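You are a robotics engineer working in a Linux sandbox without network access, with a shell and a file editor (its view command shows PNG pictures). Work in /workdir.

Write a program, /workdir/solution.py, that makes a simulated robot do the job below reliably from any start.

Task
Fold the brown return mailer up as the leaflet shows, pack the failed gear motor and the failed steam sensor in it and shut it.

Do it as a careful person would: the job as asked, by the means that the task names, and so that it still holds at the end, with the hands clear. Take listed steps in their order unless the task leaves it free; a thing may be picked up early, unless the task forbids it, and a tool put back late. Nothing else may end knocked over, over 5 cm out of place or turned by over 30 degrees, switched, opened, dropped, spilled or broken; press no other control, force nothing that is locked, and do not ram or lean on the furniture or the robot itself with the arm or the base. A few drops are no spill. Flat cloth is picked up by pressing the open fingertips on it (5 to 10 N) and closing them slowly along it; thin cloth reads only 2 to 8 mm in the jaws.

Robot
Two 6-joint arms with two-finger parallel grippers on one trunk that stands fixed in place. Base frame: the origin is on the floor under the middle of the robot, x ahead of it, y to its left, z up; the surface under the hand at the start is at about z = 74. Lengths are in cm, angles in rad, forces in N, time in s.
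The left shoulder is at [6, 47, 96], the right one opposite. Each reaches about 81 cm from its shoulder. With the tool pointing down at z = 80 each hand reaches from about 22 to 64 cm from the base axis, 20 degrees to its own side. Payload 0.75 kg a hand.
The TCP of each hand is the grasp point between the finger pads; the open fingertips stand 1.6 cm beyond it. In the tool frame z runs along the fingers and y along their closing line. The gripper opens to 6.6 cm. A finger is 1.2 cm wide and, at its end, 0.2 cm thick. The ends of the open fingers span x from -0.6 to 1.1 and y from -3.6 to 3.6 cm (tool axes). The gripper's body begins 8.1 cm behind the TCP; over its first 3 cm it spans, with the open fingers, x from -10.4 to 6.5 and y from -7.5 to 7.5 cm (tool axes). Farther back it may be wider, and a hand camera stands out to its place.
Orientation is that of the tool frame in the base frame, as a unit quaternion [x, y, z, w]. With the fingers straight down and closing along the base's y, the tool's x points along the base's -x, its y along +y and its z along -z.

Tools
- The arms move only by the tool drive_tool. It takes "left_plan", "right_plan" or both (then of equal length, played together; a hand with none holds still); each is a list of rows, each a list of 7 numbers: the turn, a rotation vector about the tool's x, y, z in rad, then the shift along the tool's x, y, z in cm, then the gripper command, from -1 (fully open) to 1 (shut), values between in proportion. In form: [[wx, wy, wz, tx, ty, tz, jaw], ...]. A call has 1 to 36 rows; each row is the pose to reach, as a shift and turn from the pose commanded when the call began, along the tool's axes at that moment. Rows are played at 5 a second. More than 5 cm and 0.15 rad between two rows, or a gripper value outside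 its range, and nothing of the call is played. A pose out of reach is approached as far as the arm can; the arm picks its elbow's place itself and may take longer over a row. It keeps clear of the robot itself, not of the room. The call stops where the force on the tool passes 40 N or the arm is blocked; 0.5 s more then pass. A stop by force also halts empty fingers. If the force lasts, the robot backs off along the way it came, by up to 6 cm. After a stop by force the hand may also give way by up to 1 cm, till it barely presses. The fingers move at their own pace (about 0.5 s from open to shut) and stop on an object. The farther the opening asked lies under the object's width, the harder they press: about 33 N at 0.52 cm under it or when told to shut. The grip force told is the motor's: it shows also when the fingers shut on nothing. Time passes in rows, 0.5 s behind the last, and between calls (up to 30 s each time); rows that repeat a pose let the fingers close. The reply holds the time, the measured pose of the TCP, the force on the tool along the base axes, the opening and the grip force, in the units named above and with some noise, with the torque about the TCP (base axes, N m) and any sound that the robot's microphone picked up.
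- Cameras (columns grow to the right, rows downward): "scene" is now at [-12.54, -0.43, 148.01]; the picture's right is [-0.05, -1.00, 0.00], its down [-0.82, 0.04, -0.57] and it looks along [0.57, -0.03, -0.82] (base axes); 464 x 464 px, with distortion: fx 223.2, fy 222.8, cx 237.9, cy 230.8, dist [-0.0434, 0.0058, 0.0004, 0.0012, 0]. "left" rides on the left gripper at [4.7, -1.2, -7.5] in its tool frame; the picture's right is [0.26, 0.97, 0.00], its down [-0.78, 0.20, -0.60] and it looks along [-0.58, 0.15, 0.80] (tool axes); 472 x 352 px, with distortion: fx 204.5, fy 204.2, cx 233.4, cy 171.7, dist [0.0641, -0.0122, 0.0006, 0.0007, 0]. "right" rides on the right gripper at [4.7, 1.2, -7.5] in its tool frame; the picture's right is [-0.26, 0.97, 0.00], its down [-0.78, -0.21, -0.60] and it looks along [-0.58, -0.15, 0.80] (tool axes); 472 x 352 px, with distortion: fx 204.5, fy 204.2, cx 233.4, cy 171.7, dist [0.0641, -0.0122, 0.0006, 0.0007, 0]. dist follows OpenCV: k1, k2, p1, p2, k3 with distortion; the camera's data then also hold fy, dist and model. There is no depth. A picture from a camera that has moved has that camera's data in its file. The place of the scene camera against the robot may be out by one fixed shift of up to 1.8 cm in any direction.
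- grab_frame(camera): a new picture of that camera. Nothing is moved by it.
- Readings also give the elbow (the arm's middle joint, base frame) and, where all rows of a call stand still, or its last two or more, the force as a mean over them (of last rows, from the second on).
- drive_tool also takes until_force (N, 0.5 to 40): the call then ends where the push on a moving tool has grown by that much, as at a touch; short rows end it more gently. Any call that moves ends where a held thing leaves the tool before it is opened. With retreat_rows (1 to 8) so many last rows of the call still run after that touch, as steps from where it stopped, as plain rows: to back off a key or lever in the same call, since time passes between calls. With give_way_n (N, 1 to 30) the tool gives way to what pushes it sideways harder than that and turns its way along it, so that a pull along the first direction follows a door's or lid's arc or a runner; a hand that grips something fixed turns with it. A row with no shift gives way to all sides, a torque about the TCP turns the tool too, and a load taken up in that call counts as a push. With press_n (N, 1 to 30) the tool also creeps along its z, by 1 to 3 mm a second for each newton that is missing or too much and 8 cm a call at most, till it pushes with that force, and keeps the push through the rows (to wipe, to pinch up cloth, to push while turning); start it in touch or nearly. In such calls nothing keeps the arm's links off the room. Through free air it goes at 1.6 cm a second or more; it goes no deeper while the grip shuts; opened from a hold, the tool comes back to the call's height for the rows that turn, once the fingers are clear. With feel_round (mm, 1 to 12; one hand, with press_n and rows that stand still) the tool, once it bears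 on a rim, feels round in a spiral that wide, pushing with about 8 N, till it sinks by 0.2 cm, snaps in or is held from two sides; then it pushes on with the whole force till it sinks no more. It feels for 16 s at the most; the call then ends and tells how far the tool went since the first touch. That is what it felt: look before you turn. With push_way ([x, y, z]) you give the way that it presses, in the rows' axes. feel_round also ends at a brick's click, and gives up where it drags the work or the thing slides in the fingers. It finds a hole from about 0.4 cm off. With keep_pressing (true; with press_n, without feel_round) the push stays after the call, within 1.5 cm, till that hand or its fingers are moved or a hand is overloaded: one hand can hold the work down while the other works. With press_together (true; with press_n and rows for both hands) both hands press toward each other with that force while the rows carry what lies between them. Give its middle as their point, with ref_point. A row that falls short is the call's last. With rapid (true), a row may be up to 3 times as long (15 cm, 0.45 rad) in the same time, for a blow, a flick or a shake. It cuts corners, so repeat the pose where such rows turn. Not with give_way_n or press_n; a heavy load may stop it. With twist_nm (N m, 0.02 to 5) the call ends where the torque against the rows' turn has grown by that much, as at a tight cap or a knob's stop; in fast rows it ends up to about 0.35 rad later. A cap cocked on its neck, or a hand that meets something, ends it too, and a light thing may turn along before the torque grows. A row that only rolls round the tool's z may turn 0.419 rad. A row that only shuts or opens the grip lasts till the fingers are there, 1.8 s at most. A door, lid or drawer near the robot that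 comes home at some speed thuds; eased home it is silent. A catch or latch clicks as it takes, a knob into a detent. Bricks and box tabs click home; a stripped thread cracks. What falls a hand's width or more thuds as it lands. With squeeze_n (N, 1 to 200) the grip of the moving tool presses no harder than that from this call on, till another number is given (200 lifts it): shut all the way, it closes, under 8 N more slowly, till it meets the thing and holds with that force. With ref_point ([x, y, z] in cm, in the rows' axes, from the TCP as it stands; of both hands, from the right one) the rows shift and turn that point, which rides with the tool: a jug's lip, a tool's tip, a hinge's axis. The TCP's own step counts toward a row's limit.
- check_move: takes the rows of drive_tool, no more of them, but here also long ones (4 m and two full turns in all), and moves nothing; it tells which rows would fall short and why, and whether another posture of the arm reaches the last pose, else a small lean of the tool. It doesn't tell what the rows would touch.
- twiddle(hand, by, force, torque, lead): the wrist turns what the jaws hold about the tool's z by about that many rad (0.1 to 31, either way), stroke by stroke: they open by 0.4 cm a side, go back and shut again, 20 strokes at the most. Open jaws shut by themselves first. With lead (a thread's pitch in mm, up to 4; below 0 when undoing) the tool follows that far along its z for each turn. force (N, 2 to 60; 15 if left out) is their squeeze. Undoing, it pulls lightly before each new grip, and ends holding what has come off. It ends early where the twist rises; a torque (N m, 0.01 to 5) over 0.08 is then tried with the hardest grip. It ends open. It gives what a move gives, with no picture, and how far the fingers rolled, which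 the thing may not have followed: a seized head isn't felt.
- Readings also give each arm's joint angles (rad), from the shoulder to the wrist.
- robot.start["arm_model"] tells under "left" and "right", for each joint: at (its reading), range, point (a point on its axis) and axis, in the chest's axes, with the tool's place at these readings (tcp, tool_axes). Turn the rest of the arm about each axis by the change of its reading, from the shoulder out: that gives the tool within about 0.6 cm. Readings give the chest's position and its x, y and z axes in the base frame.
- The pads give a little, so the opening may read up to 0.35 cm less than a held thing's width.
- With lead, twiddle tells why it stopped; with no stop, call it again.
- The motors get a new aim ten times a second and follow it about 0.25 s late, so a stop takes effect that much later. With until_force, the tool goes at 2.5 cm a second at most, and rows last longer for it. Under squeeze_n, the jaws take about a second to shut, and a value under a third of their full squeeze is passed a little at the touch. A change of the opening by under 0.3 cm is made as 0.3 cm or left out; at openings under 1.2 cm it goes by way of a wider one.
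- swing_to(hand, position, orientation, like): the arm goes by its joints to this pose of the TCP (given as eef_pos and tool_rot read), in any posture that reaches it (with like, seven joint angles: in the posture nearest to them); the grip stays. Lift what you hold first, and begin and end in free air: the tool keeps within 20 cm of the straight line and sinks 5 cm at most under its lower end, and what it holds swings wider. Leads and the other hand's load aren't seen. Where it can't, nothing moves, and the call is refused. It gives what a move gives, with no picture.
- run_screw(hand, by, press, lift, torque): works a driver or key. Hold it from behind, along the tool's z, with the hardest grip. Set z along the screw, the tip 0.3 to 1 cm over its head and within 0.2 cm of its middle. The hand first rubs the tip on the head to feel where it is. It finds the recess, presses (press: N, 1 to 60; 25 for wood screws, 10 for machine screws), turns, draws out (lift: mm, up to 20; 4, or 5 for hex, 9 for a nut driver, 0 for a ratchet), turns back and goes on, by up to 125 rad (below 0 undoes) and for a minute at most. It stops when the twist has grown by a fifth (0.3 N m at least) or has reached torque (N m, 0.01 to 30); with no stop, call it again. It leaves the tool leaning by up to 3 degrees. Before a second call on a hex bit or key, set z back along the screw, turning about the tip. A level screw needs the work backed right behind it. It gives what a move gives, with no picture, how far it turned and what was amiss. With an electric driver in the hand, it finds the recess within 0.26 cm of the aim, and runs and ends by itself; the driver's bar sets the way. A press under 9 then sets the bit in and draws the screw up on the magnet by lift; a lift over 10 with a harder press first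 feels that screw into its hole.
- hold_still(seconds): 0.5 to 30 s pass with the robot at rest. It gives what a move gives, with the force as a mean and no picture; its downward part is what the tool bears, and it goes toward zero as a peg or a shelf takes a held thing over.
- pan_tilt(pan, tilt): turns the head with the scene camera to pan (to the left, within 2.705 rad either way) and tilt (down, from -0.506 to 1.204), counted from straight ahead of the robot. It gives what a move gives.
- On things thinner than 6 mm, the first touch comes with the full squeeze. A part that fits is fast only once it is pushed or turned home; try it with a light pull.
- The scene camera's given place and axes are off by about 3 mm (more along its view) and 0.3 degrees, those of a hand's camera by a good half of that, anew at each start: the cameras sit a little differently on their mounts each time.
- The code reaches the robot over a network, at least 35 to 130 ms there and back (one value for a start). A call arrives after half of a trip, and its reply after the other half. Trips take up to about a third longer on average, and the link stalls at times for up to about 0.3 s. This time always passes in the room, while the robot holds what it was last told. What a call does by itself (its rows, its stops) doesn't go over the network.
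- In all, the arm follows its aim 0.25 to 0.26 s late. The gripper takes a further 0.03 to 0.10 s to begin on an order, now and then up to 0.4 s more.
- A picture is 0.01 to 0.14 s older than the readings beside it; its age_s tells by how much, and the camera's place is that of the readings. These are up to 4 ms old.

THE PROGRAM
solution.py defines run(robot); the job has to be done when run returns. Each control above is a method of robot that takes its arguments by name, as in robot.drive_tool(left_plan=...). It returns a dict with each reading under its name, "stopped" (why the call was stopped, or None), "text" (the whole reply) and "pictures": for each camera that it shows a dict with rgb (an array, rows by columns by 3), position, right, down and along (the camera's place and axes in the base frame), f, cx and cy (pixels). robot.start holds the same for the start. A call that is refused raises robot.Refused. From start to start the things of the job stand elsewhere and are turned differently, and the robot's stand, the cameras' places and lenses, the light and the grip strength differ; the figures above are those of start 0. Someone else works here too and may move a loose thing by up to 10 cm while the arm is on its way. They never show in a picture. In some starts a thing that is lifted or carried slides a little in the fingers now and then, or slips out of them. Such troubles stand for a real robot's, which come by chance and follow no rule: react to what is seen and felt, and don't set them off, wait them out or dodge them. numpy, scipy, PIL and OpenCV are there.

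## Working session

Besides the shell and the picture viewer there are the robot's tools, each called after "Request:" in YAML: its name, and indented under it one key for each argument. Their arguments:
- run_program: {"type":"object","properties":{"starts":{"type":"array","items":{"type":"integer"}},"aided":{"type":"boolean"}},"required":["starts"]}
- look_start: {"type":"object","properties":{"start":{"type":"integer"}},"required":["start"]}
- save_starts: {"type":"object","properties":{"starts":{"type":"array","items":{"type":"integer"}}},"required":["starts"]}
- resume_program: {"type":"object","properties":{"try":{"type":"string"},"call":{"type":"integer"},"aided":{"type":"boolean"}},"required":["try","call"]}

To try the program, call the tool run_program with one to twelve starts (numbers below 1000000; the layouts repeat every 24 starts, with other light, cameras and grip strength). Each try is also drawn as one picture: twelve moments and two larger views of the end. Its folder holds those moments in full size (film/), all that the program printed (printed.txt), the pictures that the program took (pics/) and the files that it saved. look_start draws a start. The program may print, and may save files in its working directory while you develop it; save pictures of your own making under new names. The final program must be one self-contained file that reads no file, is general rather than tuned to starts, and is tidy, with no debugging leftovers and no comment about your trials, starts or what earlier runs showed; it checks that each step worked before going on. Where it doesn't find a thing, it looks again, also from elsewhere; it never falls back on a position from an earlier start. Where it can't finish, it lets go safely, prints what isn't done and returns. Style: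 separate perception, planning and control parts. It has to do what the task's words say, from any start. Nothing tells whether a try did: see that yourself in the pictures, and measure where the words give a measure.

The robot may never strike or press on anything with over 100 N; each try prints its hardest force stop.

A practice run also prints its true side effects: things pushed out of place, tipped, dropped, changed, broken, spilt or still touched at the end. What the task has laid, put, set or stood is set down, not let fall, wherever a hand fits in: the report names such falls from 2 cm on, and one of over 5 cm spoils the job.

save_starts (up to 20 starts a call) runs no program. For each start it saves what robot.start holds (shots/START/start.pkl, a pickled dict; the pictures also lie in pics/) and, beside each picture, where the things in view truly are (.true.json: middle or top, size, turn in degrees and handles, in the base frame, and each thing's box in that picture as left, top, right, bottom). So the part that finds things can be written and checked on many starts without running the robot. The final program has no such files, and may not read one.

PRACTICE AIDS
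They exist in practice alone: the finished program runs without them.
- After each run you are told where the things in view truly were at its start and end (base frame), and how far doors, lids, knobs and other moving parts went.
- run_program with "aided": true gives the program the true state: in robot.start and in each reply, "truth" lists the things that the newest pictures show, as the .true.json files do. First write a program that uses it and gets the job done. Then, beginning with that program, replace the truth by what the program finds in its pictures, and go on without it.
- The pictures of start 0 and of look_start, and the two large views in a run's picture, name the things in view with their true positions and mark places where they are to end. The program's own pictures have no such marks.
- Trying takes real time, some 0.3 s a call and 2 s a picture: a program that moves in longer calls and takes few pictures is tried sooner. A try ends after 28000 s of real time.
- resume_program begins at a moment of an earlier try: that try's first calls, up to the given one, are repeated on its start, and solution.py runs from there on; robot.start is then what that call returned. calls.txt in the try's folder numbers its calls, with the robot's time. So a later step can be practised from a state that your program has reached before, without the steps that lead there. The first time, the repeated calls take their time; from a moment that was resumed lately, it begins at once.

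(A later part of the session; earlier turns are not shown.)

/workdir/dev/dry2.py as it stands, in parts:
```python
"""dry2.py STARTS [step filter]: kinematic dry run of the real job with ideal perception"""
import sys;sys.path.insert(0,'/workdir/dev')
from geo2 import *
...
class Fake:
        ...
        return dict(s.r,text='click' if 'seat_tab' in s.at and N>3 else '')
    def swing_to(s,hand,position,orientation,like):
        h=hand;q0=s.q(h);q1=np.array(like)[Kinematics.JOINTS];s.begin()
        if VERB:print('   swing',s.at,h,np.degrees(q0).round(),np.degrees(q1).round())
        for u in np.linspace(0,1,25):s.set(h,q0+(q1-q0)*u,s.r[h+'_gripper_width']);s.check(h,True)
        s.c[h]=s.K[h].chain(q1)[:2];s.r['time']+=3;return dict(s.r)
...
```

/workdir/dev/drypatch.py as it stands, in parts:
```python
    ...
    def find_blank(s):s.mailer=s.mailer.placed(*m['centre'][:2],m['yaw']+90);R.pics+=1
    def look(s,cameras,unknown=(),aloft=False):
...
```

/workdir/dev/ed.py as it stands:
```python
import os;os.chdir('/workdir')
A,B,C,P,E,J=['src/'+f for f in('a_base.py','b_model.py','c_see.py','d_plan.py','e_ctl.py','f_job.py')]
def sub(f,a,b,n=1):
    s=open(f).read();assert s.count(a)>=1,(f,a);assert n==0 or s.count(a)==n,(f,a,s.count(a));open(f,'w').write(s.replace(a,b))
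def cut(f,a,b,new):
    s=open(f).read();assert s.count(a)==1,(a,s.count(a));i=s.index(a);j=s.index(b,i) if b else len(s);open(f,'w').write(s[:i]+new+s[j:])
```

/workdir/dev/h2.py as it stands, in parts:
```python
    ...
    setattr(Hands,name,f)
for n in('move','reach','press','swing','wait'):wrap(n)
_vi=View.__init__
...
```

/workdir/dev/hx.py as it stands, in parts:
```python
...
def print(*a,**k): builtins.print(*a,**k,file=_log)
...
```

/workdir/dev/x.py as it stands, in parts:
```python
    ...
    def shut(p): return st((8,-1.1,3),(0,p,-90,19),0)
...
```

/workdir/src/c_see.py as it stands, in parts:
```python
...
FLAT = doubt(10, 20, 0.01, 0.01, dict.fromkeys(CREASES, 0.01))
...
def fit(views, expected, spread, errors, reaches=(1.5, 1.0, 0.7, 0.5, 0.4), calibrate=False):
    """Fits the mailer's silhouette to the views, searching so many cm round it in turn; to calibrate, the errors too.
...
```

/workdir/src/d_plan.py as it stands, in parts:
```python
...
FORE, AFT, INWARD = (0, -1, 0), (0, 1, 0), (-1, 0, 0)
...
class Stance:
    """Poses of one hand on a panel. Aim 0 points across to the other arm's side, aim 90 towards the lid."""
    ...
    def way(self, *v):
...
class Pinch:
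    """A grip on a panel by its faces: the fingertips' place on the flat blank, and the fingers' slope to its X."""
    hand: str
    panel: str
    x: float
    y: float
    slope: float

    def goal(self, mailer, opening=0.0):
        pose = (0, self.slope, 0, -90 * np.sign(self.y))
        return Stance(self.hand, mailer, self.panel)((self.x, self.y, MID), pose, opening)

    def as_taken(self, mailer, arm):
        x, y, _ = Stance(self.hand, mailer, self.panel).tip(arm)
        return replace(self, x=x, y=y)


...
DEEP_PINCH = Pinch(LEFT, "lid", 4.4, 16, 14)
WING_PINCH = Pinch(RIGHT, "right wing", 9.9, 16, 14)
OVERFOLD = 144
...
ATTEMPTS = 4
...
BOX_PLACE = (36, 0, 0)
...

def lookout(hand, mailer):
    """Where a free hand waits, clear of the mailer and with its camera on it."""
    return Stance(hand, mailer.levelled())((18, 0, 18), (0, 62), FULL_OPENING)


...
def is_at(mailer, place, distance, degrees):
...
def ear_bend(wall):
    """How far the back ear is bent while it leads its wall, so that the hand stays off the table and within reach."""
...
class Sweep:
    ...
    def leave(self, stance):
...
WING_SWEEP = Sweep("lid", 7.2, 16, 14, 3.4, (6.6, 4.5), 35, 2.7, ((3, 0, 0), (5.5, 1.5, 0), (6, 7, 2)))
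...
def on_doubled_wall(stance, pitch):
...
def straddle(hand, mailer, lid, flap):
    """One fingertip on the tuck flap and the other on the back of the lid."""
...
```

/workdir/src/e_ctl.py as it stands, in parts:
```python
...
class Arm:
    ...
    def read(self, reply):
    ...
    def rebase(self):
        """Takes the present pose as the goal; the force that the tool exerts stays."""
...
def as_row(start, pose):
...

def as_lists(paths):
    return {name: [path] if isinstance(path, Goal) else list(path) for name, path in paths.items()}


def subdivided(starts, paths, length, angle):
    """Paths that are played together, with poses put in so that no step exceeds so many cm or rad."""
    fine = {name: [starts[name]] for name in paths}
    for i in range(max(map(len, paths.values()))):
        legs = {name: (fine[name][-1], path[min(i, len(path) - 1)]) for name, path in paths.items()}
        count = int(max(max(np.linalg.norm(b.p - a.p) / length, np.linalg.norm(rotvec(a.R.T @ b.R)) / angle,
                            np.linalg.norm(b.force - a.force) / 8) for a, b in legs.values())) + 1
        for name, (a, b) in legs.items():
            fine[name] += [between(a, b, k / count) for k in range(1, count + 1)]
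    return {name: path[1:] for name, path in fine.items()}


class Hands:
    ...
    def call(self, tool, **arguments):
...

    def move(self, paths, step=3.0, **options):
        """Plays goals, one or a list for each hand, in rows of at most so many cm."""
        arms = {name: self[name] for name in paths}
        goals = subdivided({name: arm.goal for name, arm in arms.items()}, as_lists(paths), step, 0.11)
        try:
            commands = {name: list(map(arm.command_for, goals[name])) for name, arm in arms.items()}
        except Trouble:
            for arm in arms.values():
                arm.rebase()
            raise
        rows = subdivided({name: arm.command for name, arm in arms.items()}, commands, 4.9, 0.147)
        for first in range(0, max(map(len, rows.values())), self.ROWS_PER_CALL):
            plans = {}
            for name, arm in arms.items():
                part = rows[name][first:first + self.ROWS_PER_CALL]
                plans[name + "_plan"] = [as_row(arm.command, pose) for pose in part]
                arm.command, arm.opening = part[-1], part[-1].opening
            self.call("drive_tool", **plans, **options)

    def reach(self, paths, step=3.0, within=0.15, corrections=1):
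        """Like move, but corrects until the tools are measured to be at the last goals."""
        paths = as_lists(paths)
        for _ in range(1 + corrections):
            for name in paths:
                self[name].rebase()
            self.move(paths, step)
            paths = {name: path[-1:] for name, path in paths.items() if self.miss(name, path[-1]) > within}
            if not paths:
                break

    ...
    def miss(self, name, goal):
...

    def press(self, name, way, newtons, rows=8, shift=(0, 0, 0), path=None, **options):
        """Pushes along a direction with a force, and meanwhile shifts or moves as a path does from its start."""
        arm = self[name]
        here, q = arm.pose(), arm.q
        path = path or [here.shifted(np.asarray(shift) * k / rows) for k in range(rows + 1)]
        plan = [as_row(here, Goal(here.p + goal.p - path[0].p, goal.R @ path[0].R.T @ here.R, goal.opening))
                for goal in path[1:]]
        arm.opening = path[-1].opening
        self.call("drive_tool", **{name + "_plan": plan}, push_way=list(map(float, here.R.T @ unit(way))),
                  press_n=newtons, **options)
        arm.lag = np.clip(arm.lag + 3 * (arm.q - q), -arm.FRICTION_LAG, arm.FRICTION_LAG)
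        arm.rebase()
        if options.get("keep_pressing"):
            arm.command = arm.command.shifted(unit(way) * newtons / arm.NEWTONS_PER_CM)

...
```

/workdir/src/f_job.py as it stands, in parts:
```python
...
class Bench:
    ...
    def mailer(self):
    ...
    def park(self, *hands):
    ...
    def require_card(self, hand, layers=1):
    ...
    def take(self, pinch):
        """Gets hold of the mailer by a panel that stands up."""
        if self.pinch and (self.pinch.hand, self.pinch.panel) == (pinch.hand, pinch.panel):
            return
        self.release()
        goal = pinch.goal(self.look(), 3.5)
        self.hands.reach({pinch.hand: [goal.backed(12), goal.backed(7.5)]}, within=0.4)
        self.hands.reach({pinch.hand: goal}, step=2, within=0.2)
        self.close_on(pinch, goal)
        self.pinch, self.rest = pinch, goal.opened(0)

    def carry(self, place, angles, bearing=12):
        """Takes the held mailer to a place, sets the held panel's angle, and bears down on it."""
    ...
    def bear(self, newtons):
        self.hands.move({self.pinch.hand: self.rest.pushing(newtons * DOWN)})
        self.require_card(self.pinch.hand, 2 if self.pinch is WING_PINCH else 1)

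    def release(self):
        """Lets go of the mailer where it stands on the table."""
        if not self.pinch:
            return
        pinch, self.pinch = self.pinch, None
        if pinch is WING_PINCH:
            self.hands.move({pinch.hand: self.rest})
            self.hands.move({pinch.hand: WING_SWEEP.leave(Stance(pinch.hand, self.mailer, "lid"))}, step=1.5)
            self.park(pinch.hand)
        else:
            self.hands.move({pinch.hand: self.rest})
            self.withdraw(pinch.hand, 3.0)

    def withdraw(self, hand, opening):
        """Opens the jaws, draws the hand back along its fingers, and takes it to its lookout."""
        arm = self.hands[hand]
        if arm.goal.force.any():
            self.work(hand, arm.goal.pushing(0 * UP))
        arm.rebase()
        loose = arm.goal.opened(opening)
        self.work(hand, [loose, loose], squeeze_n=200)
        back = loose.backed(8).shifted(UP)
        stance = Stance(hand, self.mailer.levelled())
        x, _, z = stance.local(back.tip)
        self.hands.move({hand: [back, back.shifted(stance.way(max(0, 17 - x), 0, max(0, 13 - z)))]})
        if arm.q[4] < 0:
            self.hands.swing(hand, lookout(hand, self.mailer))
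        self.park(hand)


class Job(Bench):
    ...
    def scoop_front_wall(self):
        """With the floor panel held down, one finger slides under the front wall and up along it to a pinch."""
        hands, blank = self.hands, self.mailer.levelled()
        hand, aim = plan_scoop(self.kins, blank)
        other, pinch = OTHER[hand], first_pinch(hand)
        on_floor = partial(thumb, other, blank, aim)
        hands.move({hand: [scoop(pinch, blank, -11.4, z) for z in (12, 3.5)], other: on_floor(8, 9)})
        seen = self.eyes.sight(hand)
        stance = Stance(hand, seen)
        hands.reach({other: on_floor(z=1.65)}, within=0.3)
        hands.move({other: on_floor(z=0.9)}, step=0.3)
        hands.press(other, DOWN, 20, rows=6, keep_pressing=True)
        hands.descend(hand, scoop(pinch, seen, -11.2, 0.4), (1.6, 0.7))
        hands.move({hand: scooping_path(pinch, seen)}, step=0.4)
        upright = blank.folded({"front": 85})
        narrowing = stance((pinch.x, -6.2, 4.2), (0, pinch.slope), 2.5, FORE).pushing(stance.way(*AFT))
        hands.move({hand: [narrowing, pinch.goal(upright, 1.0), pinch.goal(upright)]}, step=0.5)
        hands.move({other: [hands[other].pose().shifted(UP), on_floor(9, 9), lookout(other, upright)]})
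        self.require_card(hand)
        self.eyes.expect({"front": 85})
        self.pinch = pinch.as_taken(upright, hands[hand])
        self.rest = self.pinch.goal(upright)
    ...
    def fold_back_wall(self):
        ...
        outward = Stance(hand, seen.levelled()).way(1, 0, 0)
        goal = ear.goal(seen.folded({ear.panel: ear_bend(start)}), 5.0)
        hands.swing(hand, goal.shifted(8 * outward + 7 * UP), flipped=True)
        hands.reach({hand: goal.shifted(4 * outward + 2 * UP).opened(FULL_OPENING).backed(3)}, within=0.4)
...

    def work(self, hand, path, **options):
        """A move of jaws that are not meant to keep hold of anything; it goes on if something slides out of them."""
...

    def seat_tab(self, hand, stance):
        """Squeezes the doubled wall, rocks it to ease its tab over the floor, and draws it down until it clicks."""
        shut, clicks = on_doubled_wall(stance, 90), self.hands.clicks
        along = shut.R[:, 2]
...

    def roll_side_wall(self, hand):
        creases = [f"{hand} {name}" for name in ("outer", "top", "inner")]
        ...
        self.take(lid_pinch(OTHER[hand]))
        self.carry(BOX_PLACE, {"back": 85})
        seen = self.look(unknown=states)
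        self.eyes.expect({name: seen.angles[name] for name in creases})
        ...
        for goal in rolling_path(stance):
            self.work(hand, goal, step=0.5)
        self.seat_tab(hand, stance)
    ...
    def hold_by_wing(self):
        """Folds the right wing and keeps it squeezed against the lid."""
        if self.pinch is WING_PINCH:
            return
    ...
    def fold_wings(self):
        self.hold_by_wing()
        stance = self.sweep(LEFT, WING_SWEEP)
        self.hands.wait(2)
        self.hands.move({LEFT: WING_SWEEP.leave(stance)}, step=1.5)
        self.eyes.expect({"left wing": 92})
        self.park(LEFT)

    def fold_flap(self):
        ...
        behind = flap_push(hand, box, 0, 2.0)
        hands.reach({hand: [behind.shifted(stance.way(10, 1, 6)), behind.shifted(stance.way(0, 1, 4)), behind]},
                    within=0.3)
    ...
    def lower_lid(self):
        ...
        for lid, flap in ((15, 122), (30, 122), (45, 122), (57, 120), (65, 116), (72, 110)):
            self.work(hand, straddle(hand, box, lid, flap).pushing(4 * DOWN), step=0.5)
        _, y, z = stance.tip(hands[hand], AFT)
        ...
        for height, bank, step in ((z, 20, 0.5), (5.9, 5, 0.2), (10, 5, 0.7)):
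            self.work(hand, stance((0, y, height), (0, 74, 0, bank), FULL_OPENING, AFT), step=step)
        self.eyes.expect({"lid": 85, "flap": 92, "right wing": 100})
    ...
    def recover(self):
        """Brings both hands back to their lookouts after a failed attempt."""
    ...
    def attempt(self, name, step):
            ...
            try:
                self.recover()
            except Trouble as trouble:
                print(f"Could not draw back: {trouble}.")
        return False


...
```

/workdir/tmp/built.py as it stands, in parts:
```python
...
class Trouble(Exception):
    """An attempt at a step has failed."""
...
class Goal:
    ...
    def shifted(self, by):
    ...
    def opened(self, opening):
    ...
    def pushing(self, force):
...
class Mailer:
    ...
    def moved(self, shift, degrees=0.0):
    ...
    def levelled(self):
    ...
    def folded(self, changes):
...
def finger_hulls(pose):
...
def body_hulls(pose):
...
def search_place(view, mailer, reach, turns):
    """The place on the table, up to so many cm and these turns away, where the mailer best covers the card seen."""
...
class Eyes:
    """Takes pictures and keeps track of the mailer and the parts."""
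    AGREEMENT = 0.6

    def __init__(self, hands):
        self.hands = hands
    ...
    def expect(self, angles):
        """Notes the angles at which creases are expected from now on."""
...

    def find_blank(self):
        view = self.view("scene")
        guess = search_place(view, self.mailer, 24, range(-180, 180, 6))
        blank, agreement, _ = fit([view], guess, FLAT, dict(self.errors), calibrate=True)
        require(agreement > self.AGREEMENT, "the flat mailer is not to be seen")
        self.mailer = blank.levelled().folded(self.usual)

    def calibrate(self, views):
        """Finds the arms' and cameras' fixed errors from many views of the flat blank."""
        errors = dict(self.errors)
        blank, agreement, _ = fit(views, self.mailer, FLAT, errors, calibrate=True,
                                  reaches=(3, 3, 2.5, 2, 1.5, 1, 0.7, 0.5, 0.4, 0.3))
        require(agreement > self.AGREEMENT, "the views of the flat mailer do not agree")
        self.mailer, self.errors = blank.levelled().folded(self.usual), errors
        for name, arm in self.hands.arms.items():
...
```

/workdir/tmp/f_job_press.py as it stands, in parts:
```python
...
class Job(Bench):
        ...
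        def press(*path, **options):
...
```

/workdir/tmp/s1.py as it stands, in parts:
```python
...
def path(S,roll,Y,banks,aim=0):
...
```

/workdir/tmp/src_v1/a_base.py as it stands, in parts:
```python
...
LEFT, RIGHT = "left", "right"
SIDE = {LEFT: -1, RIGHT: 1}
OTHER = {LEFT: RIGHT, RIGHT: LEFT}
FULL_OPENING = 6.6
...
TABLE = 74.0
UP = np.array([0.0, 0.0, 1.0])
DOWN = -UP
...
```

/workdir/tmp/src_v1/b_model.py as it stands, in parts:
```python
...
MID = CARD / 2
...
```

```bash
cd /workdir && cp -r src tmp/src_086 && cat > tmp/e.py <<'E'
import sys; sys.path.insert(0,'/workdir/dev')
from ed import *
# control
cut(E,'def as_lists(paths):','def subdivided','''def as_lists(paths):
    """Each hand's goal or goals as a list; the shorter lists rest at their last goal."""
    lists = {name: [path] if isinstance(path, Goal) else list(path) for name, path in paths.items()}
    count = max(map(len, lists.values()))
    return {name: path + path[-1:] * (count - len(path)) for name, path in lists.items()}


''')
sub(E,'''    for i in range(max(map(len, paths.values()))):
        legs = {name: (fine[name][-1], path[min(i, len(path) - 1)]) for name, path in paths.items()}
''','''    for ends in zip(*paths.values()):
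        legs = {name: (fine[name][-1], end) for name, end in zip(paths, ends)}
''')
sub(E,'''    def move(self, paths, step=3.0, **options):
        """Plays goals, one or a list for each hand, in rows of at most so many cm."""
        arms = {name: self[name] for name in paths}
        goals = subdivided({name: arm.goal for name, arm in arms.items()}, as_lists(paths), step, 0.11)
''','''    def play(self, paths, step, **options):
        """Plays a list of goals for each hand, in rows of at most so many cm."""
        arms = {name: self[name] for name in paths}
        goals = subdivided({name: arm.goal for name, arm in arms.items()}, paths, step, 0.11)
''')
sub(E,'''    def reach(self, paths,''','''    def move(self, paths, step=3.0, **options):
        """Plays goals, one or a list for each hand. It goes on where card slides out of jaws that were not shut."""
        paths, before = as_lists(paths), {name: arm.goal for name, arm in self.arms.items()}
        for _ in range(ATTEMPTS):
            try:
                return self.play(paths, step, **options)
            except Stopped as stop:
                if not any(before[name].opening and f"({name} hand): the held thing left" in str(stop) for name in SIDE):
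                    raise
            got_to = np.sum([[self.miss(name, goal) for goal in path] for name, path in paths.items()], axis=0).argmin()
            paths = {name: path[got_to:] for name, path in paths.items()}
            for name, arm in self.arms.items():
                if name in paths:
                    arm.goal = arm.goal.opened(paths[name][0].opening)
                else:
                    self.play({name: [before[name]]}, step)
        raise Trouble("the card keeps sliding out of the fingers")

    def reach(self, paths,''')
cut(E,'    def press(self','    def swing','''    def keep_pressing(self, name, newtons):
        """Pushes down with a force that stays until this hand is moved."""
        arm = self[name]
        here, q = arm.pose(), arm.q
        self.call("drive_tool", **{name + "_plan": [as_row(here, here)] * 6}, press_n=newtons, keep_pressing=True,
                  push_way=list(map(float, here.R.T @ DOWN)))
        arm.lag = np.clip(arm.lag + 3 * (arm.q - q), -arm.FRICTION_LAG, arm.FRICTION_LAG)
        arm.rebase()
        arm.command = arm.command.shifted(newtons / arm.NEWTONS_PER_CM * DOWN)

''')
sub(J,'hands.press(other, DOWN, 20, rows=6, keep_pressing=True)','hands.keep_pressing(other, 20)')
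# planning
sub(P,'''    slope: float

    def goal(self, mailer, opening=0.0):
        pose = (0, self.slope, 0, -90 * np.sign(self.y))
        return Stance(self.hand, mailer, self.panel)((self.x, self.y, MID), pose, opening)''','''    slope: float
    layers: int = 1

    def goal(self, mailer, opening=0.0):
        pose = (0, self.slope, 0, -90 * np.sign(self.y))
        return Stance(self.hand, mailer, self.panel)((self.x, self.y, self.layers * MID), pose, opening)''')
sub(P,'WING_PINCH = Pinch(RIGHT, "right wing", 9.9, 16, 14)','WING_PINCH = Pinch(RIGHT, "lid", 4.5, 16, 14, layers=2)')
sub(P,'def lookout(hand','''def above_table(goal, clearance):
    """The goal, raised if need be so that the hand keeps so far off the table."""
    lowest = np.vstack(finger_hulls(goal) + body_hulls(goal))[:, 2].min()
    return goal.shifted(max(0, TABLE + clearance - lowest) * UP)


def lookout(hand''')
# job
import re
s=open(J).read()
i=s.index('    def work(self');j=s.index('    def seat_tab');s=s[:i]+s[j:]
open(J,'w').write(s)
sub(J,'self.work(hand, arm.goal.pushing(0 * UP))','self.hands.move({hand: arm.goal.pushing(0 * UP)})')
sub(J,'self.work(hand, [loose, loose], squeeze_n=200)','self.hands.move({hand: [loose, loose]}, squeeze_n=200)')
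cut(J,'        shut, clicks = on_doubled_wall','    def roll_side_wall','''        hands, shut, clicks = self.hands, on_doubled_wall(stance, 90), self.hands.clicks
        along = shut.R[:, 2]
        for squeeze in (24, 200, 200):
            hands.move({hand: [shut] * 3}, squeeze_n=squeeze)
            if hands.clicks == clicks:
                hands.move({hand: [on_doubled_wall(stance, pitch) for pitch in (85, 80, 80, 80, 85, 90)]})
            for depth in (0.5, 1.0, 1.4):
                if hands.clicks == clicks and hands[hand].width < 1.2:
                    hands.move({hand: shut.shifted(depth * along).pushing(20 * along)}, step=0.15)
            if hands.clicks > clicks:
                return
            hands.move({hand: [hands[hand].goal.opened(1.8).pushing(0 * UP)] * 2 + [shut.opened(1.8)]})

''')
sub(J,'self.work(hand, goal, step=0.5)','self.hands.move({hand: goal}, step=0.5)')
sub(J,'self.work(hand, straddle(hand, box, lid, flap).pushing(4 * DOWN), step=0.5)','hands.move({hand: straddle(hand, box, lid, flap).pushing(4 * DOWN)}, step=0.5)')
sub(J,'self.work(hand, stance((0, y, height), (0, 74, 0, bank), FULL_OPENING, AFT), step=step)','hands.move({hand: stance((0, y, height), (0, 74, 0, bank), FULL_OPENING, AFT)}, step=step)')
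sub(J,'self.require_card(self.pinch.hand, 2 if self.pinch is WING_PINCH else 1)','self.require_card(self.pinch.hand, self.pinch.layers)')
sub(J,'''        if self.pinch and (self.pinch.hand, self.pinch.panel) == (pinch.hand, pinch.panel):
            return''','''        if self.pinch and replace(self.pinch, x=pinch.x, y=pinch.y, slope=pinch.slope) == pinch:
            return''')
sub(J,'''        if pinch is WING_PINCH:
            self.hands.move({pinch.hand: self.rest})
            self.hands.move({pinch.hand: WING_SWEEP.leave(Stance(pinch.hand, self.mailer, "lid"))}, step=1.5)
            self.park(pinch.hand)
        else:
            self.hands.move({pinch.hand: self.rest})
            self.withdraw''','''        self.hands.move({pinch.hand: self.rest})
        if pinch == WING_PINCH:
            self.eyes.expect({"right wing": 104})
            self.hands.move({pinch.hand: WING_SWEEP.leave(Stance(pinch.hand, self.mailer, "lid"))}, step=1.5)
            self.park(pinch.hand)
        else:
            self.withdraw''')
sub(J,'''        self.release()
        self.eyes.expect({"right wing": 105})
''','''        self.release()
''')
sub(J,'if self.pinch is WING_PINCH:','if self.pinch == WING_PINCH:')
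sub(J,'''        goal = ear.goal(seen.folded({ear.panel: ear_bend(start)}), 5.0)
        hands.reach({hand: [goal.shifted(6.5''','''        goal = above_table(ear.goal(seen.folded({ear.panel: ear_bend(start)}), 5.0), 0.8)
        hands.reach({hand: [goal.shifted(6.5''')
sub(J,'''        self.carry(BOX_PLACE, {"back": 85})
        seen = self.look(unknown=states)''','''        self.carry(BOX_PLACE, {"back": 89 if self.eyes.usual[OTHER[hand] + " outer"] > 80 else 85})
        seen = self.look(unknown=states)''')
sub(J,'''        self.hold_by_wing()
        box = self.look().levelled()
''','''        self.hold_by_wing()
        if not is_at(self.look(), BOX_PLACE, 2, 5):
            self.carry(BOX_PLACE, {}, bearing=8)
            self.look()
        box = self.mailer.levelled()
''')
sub(J,'[behind.shifted(stance.way(10, 1, 6)), behind.shifted(stance.way(0, 1, 4)), behind]','[behind.shifted(stance.way(11, 0.5, 2.5)), behind.shifted(stance.way(0, 0.5, 2)), behind]')
E
python tmp/e.py && sed -i "s/for n in('move','reach','press','swing','wait')/for n in('move','reach','keep_pressing','swing','wait')/; /job.pinch==WING_PINCH:job.pinch=WING_PINCH/d" dev/h2.py && grep -n "press\|work" dev/dry2.py dev/drypatch.py dev/geo2.py | head; cat dev/dry2.py | head -120
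```

```text
dev/dry2.py:2:import sys;sys.path.insert(0,'/workdir/dev')
dev/dry2.py:9:        if f.f_code.co_filename.endswith('f_job.py') and f.f_code.co_name not in('work','attempt','run','press','<lambda>'):o.append(f'{f.f_code.co_name}:{f.f_lineno}')
dev/dry2.py:15:        s.n=n;s.start=pickle.load(open(f'/workdir/shots/{n}/start.pkl','rb'))
dev/dry2.py:16:        s.th={x['name']:x for f in glob.glob(f'/workdir/shots/{n}/pics/*.true.json') for x in json.load(open(f))['things']}
dev/dry2.py:53:                if 'press_n' in k and r[6]>0.99 and s.r[h+'_gripper_width']>5:w=6.1
dev/dry2.py:80:    last=None;pickle.dump({k:np.unique(np.vstack(v).round(),axis=0) for k,v in LOW.items()},open('/workdir/tmp/low.pkl','wb'))
dev/geo2.py:2:import sys;sys.path.insert(0,'/workdir/src')
dev/geo2.py:4:np.set_printoptions(precision=2,suppress=True,linewidth=200)
"""dry2.py STARTS [step filter]: kinematic dry run of the real job with ideal perception"""
import sys;sys.path.insert(0,'/workdir/dev')
from geo2 import *
import a_base,c_see,e_ctl,f_job,pickle,json,glob,os
REC={};LOW={}
def where():
    f=sys._getframe();o=[]
    while f:
        if f.f_code.co_filename.endswith('f_job.py') and f.f_code.co_name not in('work','attempt','run','press','<lambda>'):o.append(f'{f.f_code.co_name}:{f.f_lineno}')
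        f=f.f_back
    return '<'.join(o[:2])
class Fake:
    class Refused(Exception):pass
    def __init__(s,n):
        s.n=n;s.start=pickle.load(open(f'/workdir/shots/{n}/start.pkl','rb'))
        s.th={x['name']:x for f in glob.glob(f'/workdir/shots/{n}/pics/*.true.json') for x in json.load(open(f))['things']}
        s.K={h:Kinematics(s.start['arm_model'][h],vec(0,0,96)) for h in SIDE};s.r=dict(s.start,text='');s.step='';s.now={};s.parts={p:vec(*s.th['failed '+p.name]['centre']) for p in PARTS}
        for h in SIDE:s.set(h,np.array(s.r[h+'_joint angles'])[Kinematics.JOINTS],6.6)
        s.start=dict(s.r);s.c={h:s.K[h].chain(s.q(h))[:2] for h in SIDE};s.calls=0;s.pics=0
    def q(s,h):return np.array(s.r[h+'_joint angles'])[Kinematics.JOINTS]
    def set(s,h,q,w):
        p,R=s.K[h].chain(q)[:2];s.r.update({h+'_joint angles':list(np.insert(q,2,0)),h+'_eef_pos':list(p),h+'_tool_rot':list(Rotation.from_matrix(R).as_quat()),h+'_gripper_width':w});s.now[h]=(Goal(p,R,w),q)
    def rec(s,h,kind,v,lim):
        if v<lim:
            d=REC.setdefault((s.step,s.at,h[0]),{}).setdefault(kind,{});d[s.n]=min(d.get(s.n,99),v)
    def check(s,h,swing=False):
        if FILT and not any(f in s.step for f in FILT):return
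        g,q=s.now[h];P=pts(g);K=s.K[h];L=links(K,q);o,qo=s.now[OTHER[h]]
        s.rec(h,'PLAT',np.linalg.norm(np.maximum(P[:,[0,2]]-[17,83],0),axis=1).min(),3)
        s.rec(h,'TABLE',P[NF:,2].min()-74,1.0);s.rec(h,'TIP',P[:NF,2].min()-74,-0.3)
        s.rec(h,'HAND',hh(g,o),2.5)
        Lo=links(s.K[OTHER[h]],qo);s.rec(h,'ARM',min(np.linalg.norm(P[:,None]-Lo,axis=2).min()-4,np.linalg.norm(L[:,None]-Lo,axis=2).min()-8),2)
        s.rec(h,'LINKLOW',L[:,2].min()-78,2);s.rec(h,'FAR',60-max((P[:,0]-0.15*(P[:,2]-74)).max(),(L[:,0]-0.15*(L[:,2]-74)).max()+4),3)
        m=np.degrees(np.minimum(q-K.range[:,0],K.range[:,1]-q));s.rec(h,f'LIM{m.argmin()+1}',m.min(),14)
        if not swing:s.rec(h,'SING',abs(np.degrees(q[4])),18)
        for p,c in s.parts.items():
            s.rec(h,p.name.split()[1].upper(),np.hypot(np.maximum(np.linalg.norm(P[:,:2]-c[:2],axis=1)-2.8,0),np.maximum(P[:,2]-76,0)).min(),1)
        j=s.job;LOW.setdefault(s.step,[]).append(P[P[:,2]<76.4,:2])
        if CARDS and not(j.pinch and j.pinch.hand==h):
            for d,n in gap(g,s.cp)[:4]:s.rec(h,n,d,0.3 if n[-1]=='f' else 0.8)
    def begin(s):
        s.at=where();s.cp=card_pts(s.job.mailer);s.calls+=1
        for p,c in s.parts.items():
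            P=np.vstack(list(s.cp.values()));s.rec('card',p.name.split()[1].upper(),np.linalg.norm(P[P[:,2]<76][:,:2]-c[:2],axis=1).min()-2.8,0.3)
    def drive_tool(s,**k):
        H=[h for h in s.K if h+'_plan' in k];N=len(k[H[0]+'_plan']);c0=dict(s.c);pr={h:np.zeros(7) for h in H};s.begin();assert 1<=N<=36
        for i in range(N):
            for h in H:
                p0,R0=c0[h];r=np.array(k[h+'_plan'][i]);p=p0+R0@r[3:6];R=R0@from_rotvec(r[:3]);q0=s.q(h);q,e=s.K[h].solve(p,R,q0)
                if np.linalg.norm(r[3:6]-pr[h][3:6])>5 or np.linalg.norm(rotvec(from_rotvec(pr[h][:3]).T@from_rotvec(r[:3])))>0.15:print('ROW TOO LONG',h,s.at,i,r-pr[h])
                s.rec(h,'JUMP',30-np.degrees(abs(q-q0).max()),5)
                pr[h]=r;w=(1-r[6])*3.3
                if 'press_n' in k and r[6]>0.99 and s.r[h+'_gripper_width']>5:w=6.1
                s.c[h]=(p,R);s.set(h,q,w)
            for h in H:s.check(h)
        s.r['time']+=0.6+0.2*N
        return dict(s.r,text='click' if 'seat_tab' in s.at and N>3 else '')
    def swing_to(s,hand,position,orientation,like):
        h=hand;q0=s.q(h);q1=np.array(like)[Kinematics.JOINTS];s.begin()
        if VERB:print('   swing',s.at,h,np.degrees(q0).round(),np.degrees(q1).round())
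        for u in np.linspace(0,1,25):s.set(h,q0+(q1-q0)*u,s.r[h+'_gripper_width']);s.check(h,True)
        s.c[h]=s.K[h].chain(q1)[:2];s.r['time']+=3;return dict(s.r)
    def hold_still(s,seconds):s.r['time']+=seconds;return dict(s.r)
    def pan_tilt(s,**k):return dict(s.r)
e_ctl.Arm.FRICTION_LAG=np.zeros(6);e_ctl.Arm.STIFFNESS=np.full(6,1e12)
def patch(R):
    import drypatch;drypatch.patch(R)
if __name__=='__main__':
    starts=range(24) if sys.argv[1]=='all' else [int(a) for a in sys.argv[1].split(',')];FILT=sys.argv[2:];VERB=len(starts)==1 and os.environ.get('V');CARDS=os.environ.get('C','1')=='1'
    if os.environ.get('X'):exec(os.environ['X'],f_job.__dict__)
    for n in starts:
        R=Fake(n);patch(R);j=R.job=Job(R)
        for name,step in j.steps():
            R.step=name;t=R.r['time'];c=R.calls;k=R.pics
            try:step()
            except Trouble as e:
                import traceback;print(n,'TROUBLE',name,e,[f'{f.name}:{f.lineno}' for f in traceback.extract_tb(e.__traceback__) if 'f_job' in f.filename]);break
            if VERB:print(name,round(R.r['time']-t),'s',R.calls-c,'calls',R.pics-k,'pics')
        if len(starts)==1:print('time',R.r['time'],'calls',R.calls,'pics',R.pics)
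    last=None;pickle.dump({k:np.unique(np.vstack(v).round(),axis=0) for k,v in LOW.items()},open('/workdir/tmp/low.pkl','wb'))
    if os.environ.get('S'):
        R2={}
        for (step,at,h),kinds in REC.items():
            for k,d in kinds.items():
                e=R2.setdefault((step,'',h),{}).setdefault(k,{})
                for n,v in d.items():e[n]=min(e.get(n,99),v)
        REC=R2
    for (step,at,h),kinds in REC.items():
        if FILT and not any(f in step for f in FILT):continue
        if step!=last:print('==',step);last=step
        print('  ',at,h,'; '.join(f'{k} {min(d.values()):.1f}'+(f'{sorted(d)}'.replace(' ','') if len(d)<len(starts) else '') for k,d in kinds.items()))
```

```bash
cd /workdir && cat > tmp/e.py <<'E'
import sys; sys.path.insert(0,'/workdir/dev')
from ed import *
sub(J,'''        if self.pinch and replace(self.pinch, x=pinch.x, y=pinch.y, slope=pinch.slope) == pinch:
''','''        if self.pinch and (self.pinch.hand, self.pinch.panel) == (pinch.hand, pinch.panel):
''')
E
python tmp/e.py; python dev/dry2.py 0 "shut" "wings"; X="BOX_PLACE=(38,2,-7)" python dev/dry2.py 0 "shut"
```

```text
time 471.4000000000002 calls 254 pics 99
== fold the wings
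   close_on:42<take:53 l lid/f -0.1; left wing/f 0.0
   sweep:258<hold_by_wing:426 r right wing/f -0.3; lid/f -0.3
   hold_by_wing:429<fold_wings:434 r lid/f -0.3; right wing/f -0.2
   release:79<hold_by_wing:430 l lid/f -0.1; left wing/f 0.0
   sweep:258<fold_wings:435 l left wing/f -0.3; lid/f -0.3
== shut the lid
   fold_flap:458<shut_lid:498 l flap/f -0.4; flap/B 0.6
   fold_flap:459<shut_lid:498 l flap/B 0.0; lid/f -0.3
   release:79<fold_flap:460 r lid/f -0.3; right wing/f -0.2
   release:82<fold_flap:460 r right wing/f -0.4
   lower_lid:470<shut_lid:499 l flap/f -1.2; lid/f -0.7; flap/B 0.6; front/f -0.0
   lower_lid:474<shut_lid:499 l front/f -0.1; flap/B -1.5; flap/f -0.9
   press_lid:483<shut_lid:501 l lid/f -0.2
time 471.8000000000002 calls 254 pics 99
== shut the lid
   fold_flap:451<shut_lid:498 l LIM2 9.6
   fold_flap:458<shut_lid:498 l flap/f -0.4; flap/B 0.6
   fold_flap:459<shut_lid:498 l flap/B 0.0; lid/f -0.3
   release:79<fold_flap:460 r lid/f -0.3; right wing/f -0.2
   release:82<fold_flap:460 r right wing/f -0.4
   lower_lid:470<shut_lid:499 l flap/f -1.2; lid/f -0.7; flap/B 0.6; front/f -0.0
   lower_lid:474<shut_lid:499 l front/f -0.1; flap/B -1.5; flap/f -0.9
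   press_lid:483<shut_lid:501 l lid/f -0.2
```

```bash
cd /workdir && cat > tmp/e.py <<'E'
import sys; sys.path.insert(0,'/workdir/dev')
from ed import *
cut(C,'    def find_blank(self):','    def calibrate','''    def find_blank(self):
        """Finds the flat mailer with the head's camera; the head turns to look again where it is not seen."""
        for head in (None, *self.HEAD_POSES):
            if head:
                self.hands.call("pan_tilt", pan=head[0], tilt=head[1])
            view = self.view("scene")
            guess = search_place(view, self.mailer, 24, range(-180, 180, 6))
            blank, agreement, _ = fit([view], guess, FLAT, dict(self.errors), calibrate=True)
            if agreement > self.AGREEMENT:
                self.mailer = blank.levelled().folded(self.usual)
                return
        raise Trouble("the flat mailer is not to be seen")

''')
sub(C,'    AGREEMENT = 0.6\n','    AGREEMENT = 0.6\n    HEAD_POSES = [(0.3, 0.9), (-0.3, 0.9), (0.0, 1.0)]\n')
sub(J,'''            try:
                self.recover()
            except Trouble as trouble:
                print(f"Could not draw back: {trouble}.")
''','''            for _ in range(ATTEMPTS):
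                try:
                    self.recover()
                    break
                except Trouble as trouble:
                    print(f"Could not draw back: {trouble}.")
''')
E
python tmp/e.py; dev/stub "attempts=4"; grep -n "left = \|, left$\|_ = fit" src/*.py
```

```text
src/c_see.py:232:    left = np.sqrt(np.diag(np.linalg.inv(information)))[slots["mailer"]]
src/c_see.py:233:    return adjusted(expected, x[slots["mailer"]]), agreement, left
src/c_see.py:335:            blank, agreement, _ = fit([view], guess, FLAT, dict(self.errors), calibrate=True)
src/c_see.py:344:        blank, agreement, _ = fit(views, self.mailer, FLAT, errors, calibrate=True,
src/c_see.py:355:        seen, agreement, _ = fit([self.view(hand)], expected, doubt(0.7, 3, 0.7, 1, self.crease_doubts()), self.errors)
src/c_see.py:374:            mailer, agreement, _ = fit(views, guess, spread, self.errors)
```

Request:
run_program:
  starts: [38,39,40,41,42,43,44,45,46,47,50,53]
  aided: true

```text
start 38: the program ran to its end; ended at 543 s after 405 calls; force stops 4, the hardest at 43 N; side effects: none; picture: runs/087_start38/film.png
truly, at the start (base frame, cm): brown return mailer middle [35.9, -1.8, 74.1], turned -69.0 degrees; failed gear motor middle [41.9, 29.2, 74.9], turned -141.0 degrees; brown return mailer inside top [36.2, -1.6, 74.3], turned -69.0 degrees; failed steam sensor middle [39.4, -28.2, 74.9], turned -93.0 degrees; brown return mailer right wall top middle [41.0, -15.3, 74.1], turned to -0.0 degrees (shut 90.0, open 0.0); brown return mailer right outer wall middle [39.9, -12.3, 74.1], turned to -0.0 degrees (shut 90.0, open 0.0); brown return mailer right inner wall middle [42.1, -18.3, 74.1], turned to -0.0 degrees (shut 90.0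, open 0.0); brown return mailer right front ear middle [32.3, -14.0, 74.1], turned to -0.0 degrees (shut 90.0, open 0.0); brown return mailer right back ear middle [46.6, -8.5, 74.1], turned to 0.0 degrees (shut 90.0, open 0.0); brown return mailer front wall middle [28.6, -4.5, 74.1], turned to 0.0 degrees (shut 90.0, open 0.0); brown return mailer back wall middle [43.2, 1.0, 74.1], turned to -0.0 degrees (shut 90.0, open 0.0); brown return mailer right lid wing middle [53.6, -5.0, 74.1], turned to 0.0 degrees (shut 90.0, open 0.0); brown return mailer left wall top middle [30.7, 11.8, 74.1], turned to -0.0 degrees (shut 90.0, open 0.0); brown return mailer left outer wall middle [31.9, 8.7, 74.1], turned to -0.0 degrees (shut 90.0, open 0.0); brown return mailer left inner wall middle [29.6, 14.7, 74.1], turned to -0.0 degrees (shut 90.0, open 0.0); brown return mailer left back ear middle [39.4, 10.4, 74.1], turned to 0.0 degrees (shut 90.0, open 0.0)
truly, at the end (base frame, cm): brown return mailer middle [35.4, 0.8, 74.1], turned -92.0 degrees; failed gear motor middle [43.3, 38.9, 74.9], turned -142.0 degrees; brown return mailer inside top [35.8, 0.8, 74.3], turned -92.0 degrees; failed steam sensor middle [42.8, -39.7, 74.9], turned -53.0 degrees; brown return mailer left lid wing middle [40.7, 9.9, 84.7], turned to 0.2 degrees (shut 90.0, open 0.0); brown return mailer right lid wing middle [40.1, -8.6, 84.7], turned to 0.2 degrees (shut 90.0, open 0.0); brown return mailer left wall top middle [35.7, 8.8, 80.0], turned to 85.4 degrees (shut 90.0, open 0.0); brown return mailer right wall top middle [35.2, -7.2, 80.0], turned to 81.3 degrees (shut 90.0, open 0.0); brown return mailer left outer wall middle [35.7, 9.2, 77.1], turned to 89.5 degrees (shut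 90.0, open 0.0); brown return mailer tuck flap middle [40.4, 0.7, 92.0], turned to -1.0 degrees (shut 90.0, open 0.0); brown return mailer left inner wall middle [35.7, 8.5, 77.2], turned to 93.8 degrees (shut 90.0, open 0.0); brown return mailer right outer wall middle [35.1, -7.5, 77.1], turned to 89.6 degrees (shut 90.0, open 0.0); brown return mailer left front ear middle [32.9, 8.9, 76.9], turned to 89.4 degrees (shut 90.0, open 0.0); brown return mailer left back ear middle [38.5, 8.7, 76.9], turned to 89.4 degrees (shut 90.0, open 0.0); brown return mailer right inner wall middle [35.2, -6.8, 77.2], turned to 97.9 degrees (shut 90.0, open 0.0); brown return mailer right back ear middle [38.0, -7.3, 76.9], turned to 89.4 degrees (shut 90.0, open 0.0)
truly, parts that move: brown return mailer right wall top turns from 90 (shut) to 0 (open) degrees: -0 at the start, -0.1 to 88.5 on the way, 81.3 at the end; brown return mailer right outer wall turns from 90 (shut) to 0 (open) degrees: -0 at the start, -0 to 90.9 on the way, 89.6 at the end; brown return mailer right inner wall turns from 90 (shut) to 0 (open) degrees: -0 at the start, -0 to 104.9 on the way, 97.9 at the end; brown return mailer right front ear turns from 90 (shut) to 0 (open) degrees: -0 at the start, -17.7 to 172 on the way, 89.4 at the end; brown return mailer right back ear turns from 90 (shut) to 0 (open) degrees: 0 at the start, -11.3 to 172 on the way, 89.4 at the end; brown return mailer front wall turns from 90 (shut) to 0 (open) degrees: 0 at the start, 0 to 144.4 on the way, 89.6 at the end; brown return mailer back wall turns from 90 (shut) to 0 (open) degrees: -0 at the start, -0 to 141.6 on the way, 89.4 at the end; brown return mailer right lid wing turns from 90 (shut) to 0 (open) degrees: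 0 at the start, 0 to 0.3 on the way, 0.2 at the end
Could not move the steam sensor out of the way: the steam sensor is not in the jaws.
Could not draw back: the right hand cannot reach [ 40.6 -24.3  90.7].
Could not draw back: the right hand cannot reach [ 40.5 -24.3  96.5].
Could not draw back: the right hand cannot reach [ 40.1 -24.9 103.1].
Could not draw back: the right hand cannot reach [ 39.6 -25.2 109.6].
Could not roll the left side wall in: stopped in row 4 (left hand): the force on the tool passed its limit at 43 N (the readings are from after the stop); the commanded pose is now the measured one.
Could not roll the left side wall in: stopped in row 3 (left hand): the force on the tool passed its limit at 40 N (the readings are from after the stop); the commanded pose is now the measured one.
Could not roll the left side wall in: stopped in row 3 (left hand): the force on the tool passed its limit at 40 N (the readings are from after the stop); the commanded pose is now the measured one.
Could not roll the left side wall in: stopped in row 3 (left hand): the force on the tool passed its limit at 40 N (the readings are from after the stop); the commanded pose is now the measured one.
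Not done from roll the left side wall in

start 39: the program ran to its end; ended at 610 s after 449 calls; force stops 1, the hardest at 40 N; side effects: none; picture: runs/087_start39/film.png
truly, at the start (base frame, cm): brown return mailer middle [38.3, 6.3, 74.1], turned -104.0 degrees; failed gear motor middle [44.4, 28.9, 74.9], turned -18.0 degrees; brown return mailer inside top [38.7, 6.3, 74.3], turned -104.0 degrees; failed steam sensor middle [32.5, -26.4, 74.9], turned -128.0 degrees; brown return mailer right front ear middle [28.5, -1.7, 74.1], turned to -0.0 degrees (shut 90.0, open 0.0); brown return mailer right inner wall middle [34.2, -10.8, 74.1], turned to -0.0 degrees (shut 90.0, open 0.0); brown return mailer left front ear middle [33.3, 18.0, 74.1], turned to -0.0 degrees (shut 90.0, open 0.0); brown return mailer right wall top middle [34.9, -7.7, 74.1], turned to -0.0 degrees (shut 90.0, open 0.0); brown return mailer right outer wall middle [35.7, -4.6, 74.1], turned to -0.0 degrees (shut 90.0, open 0.0); brown return mailer front wall middle [30.8, 8.2, 74.1], turned to 0.0 degrees (shut 90.0, open 0.0); brown return mailer left outer wall middle [41.0, 17.3, 74.1], turned to -0.0 degrees (shut 90.0, open 0.0); brown return mailer left wall top middle [41.7, 20.4, 74.1], turned to -0.0 degrees (shut 90.0, open 0.0); brown return mailer left inner wall middle [42.5, 23.5, 74.1], turned to -0.0 degrees (shut 90.0, open 0.0); brown return mailer right back ear middle [43.4, -5.3, 74.1], turned to 0.0 degrees (shut 90.0, open 0.0); brown return mailer left back ear middle [48.2, 14.4, 74.1], turned to 0.0 degrees (shut 90.0, open 0.0); brown return mailer back wall middle [45.9, 4.5, 74.1], turned to -0.0 degrees (shut 90.0, open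 0.0)
truly, at the end (base frame, cm): brown return mailer right wall top middle [35.6, -7.5, 80.0], turned to 80.6 degrees (shut 90.0, open 0.0); brown return mailer left wall top middle [37.5, 8.4, 80.0], turned to 83.1 degrees (shut 90.0, open 0.0); brown return mailer right outer wall middle [35.6, -7.8, 77.1], turned to 89.6 degrees (shut 90.0, open 0.0); brown return mailer left outer wall middle [37.6, 8.7, 77.1], turned to 89.6 degrees (shut 90.0, open 0.0); brown return mailer right inner wall middle [35.7, -7.1, 77.2], turned to 98.6 degrees (shut 90.0, open 0.0); brown return mailer left inner wall middle [37.5, 8.0, 77.2], turned to 96.1 degrees (shut 90.0, open 0.0); brown return mailer right lid wing middle [35.9, -6.2, 77.7], turned to 103.3 degrees (shut 90.0, open 0.0); brown return mailer left lid wing middle [37.5, 7.3, 77.7], turned to 98.1 degrees (shut 90.0, open 0.0); brown return mailer lid middle [36.7, 0.4, 79.8], turned to 91.0 degrees (shut 90.0, open 0.0); brown return mailer back wall middle [41.4, -0.1, 77.1], turned to 90.9 degrees (shut 90.0, open 0.0); brown return mailer front wall middle [31.7, 1.0, 77.0], turned to 89.5 degrees (shut 90.0, open 0.0); leaflet middle [75.0, 0.9, 87.3], turned -86.0 degrees
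truly, parts that move: brown return mailer right front ear turns from 90 (shut) to 0 (open) degrees: -0 at the start, -17.3 to 172 on the way, 89.4 at the end; brown return mailer right inner wall turns from 90 (shut) to 0 (open) degrees: -0 at the start, -0 to 100.6 on the way, 98.6 at the end; brown return mailer left front ear turns from 90 (shut) to 0 (open) degrees: -0 at the start, -17.3 to 172 on the way, 89.4 at the end; brown return mailer right wall top turns from 90 (shut) to 0 (open) degrees: -0 at the start, -0 to 92.4 on the way, 80.6 at the end; brown return mailer right outer wall turns from 90 (shut) to 0 (open) degrees: -0 at the start, -0 to 91.1 on the way, 89.6 at the end; brown return mailer front wall turns from 90 (shut) to 0 (open) degrees: 0 at the start, 0 to 144.3 on the way, 89.5 at the end; brown return mailer left outer wall turns from 90 (shut) to 0 (open) degrees: -0 at the start, -0 to 90.5 on the way, 89.6 at the end; brown return mailer left wall top turns from 90 (shut) to 0 (open) degrees: -0 at the start, -0 to 99.5 on the way, 83.1 at the end
Could not roll the left side wall in: stopped in row 4 (left hand): the force on the tool passed its limit at 40 N (the readings are from after the stop); the commanded pose is now the measured one.
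ALL DONE (resume call 448) t=609

start 40: the program ran to its end; ended at 628 s after 439 calls; force stops 1, the hardest at 40 N; side effects: none; picture: runs/087_start40/film.png
truly, at the start (base frame, cm): brown return mailer middle [33.5, 4.6, 74.1], turned -59.0 degrees; failed gear motor middle [45.1, 32.5, 74.9], turned -66.0 degrees; brown return mailer inside top [33.8, 4.8, 74.3], turned -59.0 degrees; failed steam sensor middle [54.2, -23.0, 74.9], turned -141.0 degrees; brown return mailer right front ear middle [32.1, -8.0, 74.1], turned to -0.0 degrees (shut 90.0, open 0.0); brown return mailer right outer wall middle [39.2, -5.1, 74.1], turned to -0.0 degrees (shut 90.0, open 0.0); brown return mailer right wall top middle [40.9, -7.8, 74.1], turned to -0.0 degrees (shut 90.0, open 0.0); brown return mailer right inner wall middle [42.5, -10.5, 74.1], turned to -0.0 degrees (shut 90.0, open 0.0); brown return mailer front wall middle [26.8, 0.6, 74.1], turned to 0.0 degrees (shut 90.0, open 0.0); brown return mailer right back ear middle [45.2, -0.2, 74.1], turned to 0.0 degrees (shut 90.0, open 0.0); brown return mailer left back ear middle [34.8, 17.2, 74.1], turned to 0.0 degrees (shut 90.0, open 0.0); brown return mailer left lid wing middle [42.0, 20.5, 74.1], turned to 0.0 degrees (shut 90.0, open 0.0); brown return mailer back wall middle [40.2, 8.6, 74.1], turned to -0.0 degrees (shut 90.0, open 0.0); brown return mailer left outer wall middle [27.7, 14.3, 74.1], turned to -0.0 degrees (shut 90.0, open 0.0); brown return mailer lid middle [46.7, 12.5, 74.1], turned to -0.0 degrees (shut 90.0, open 0.0); brown return mailer left wall top middle [26.0, 17.0, 74.1], turned to -0.0 degrees (shut 90.0, open 0.0)
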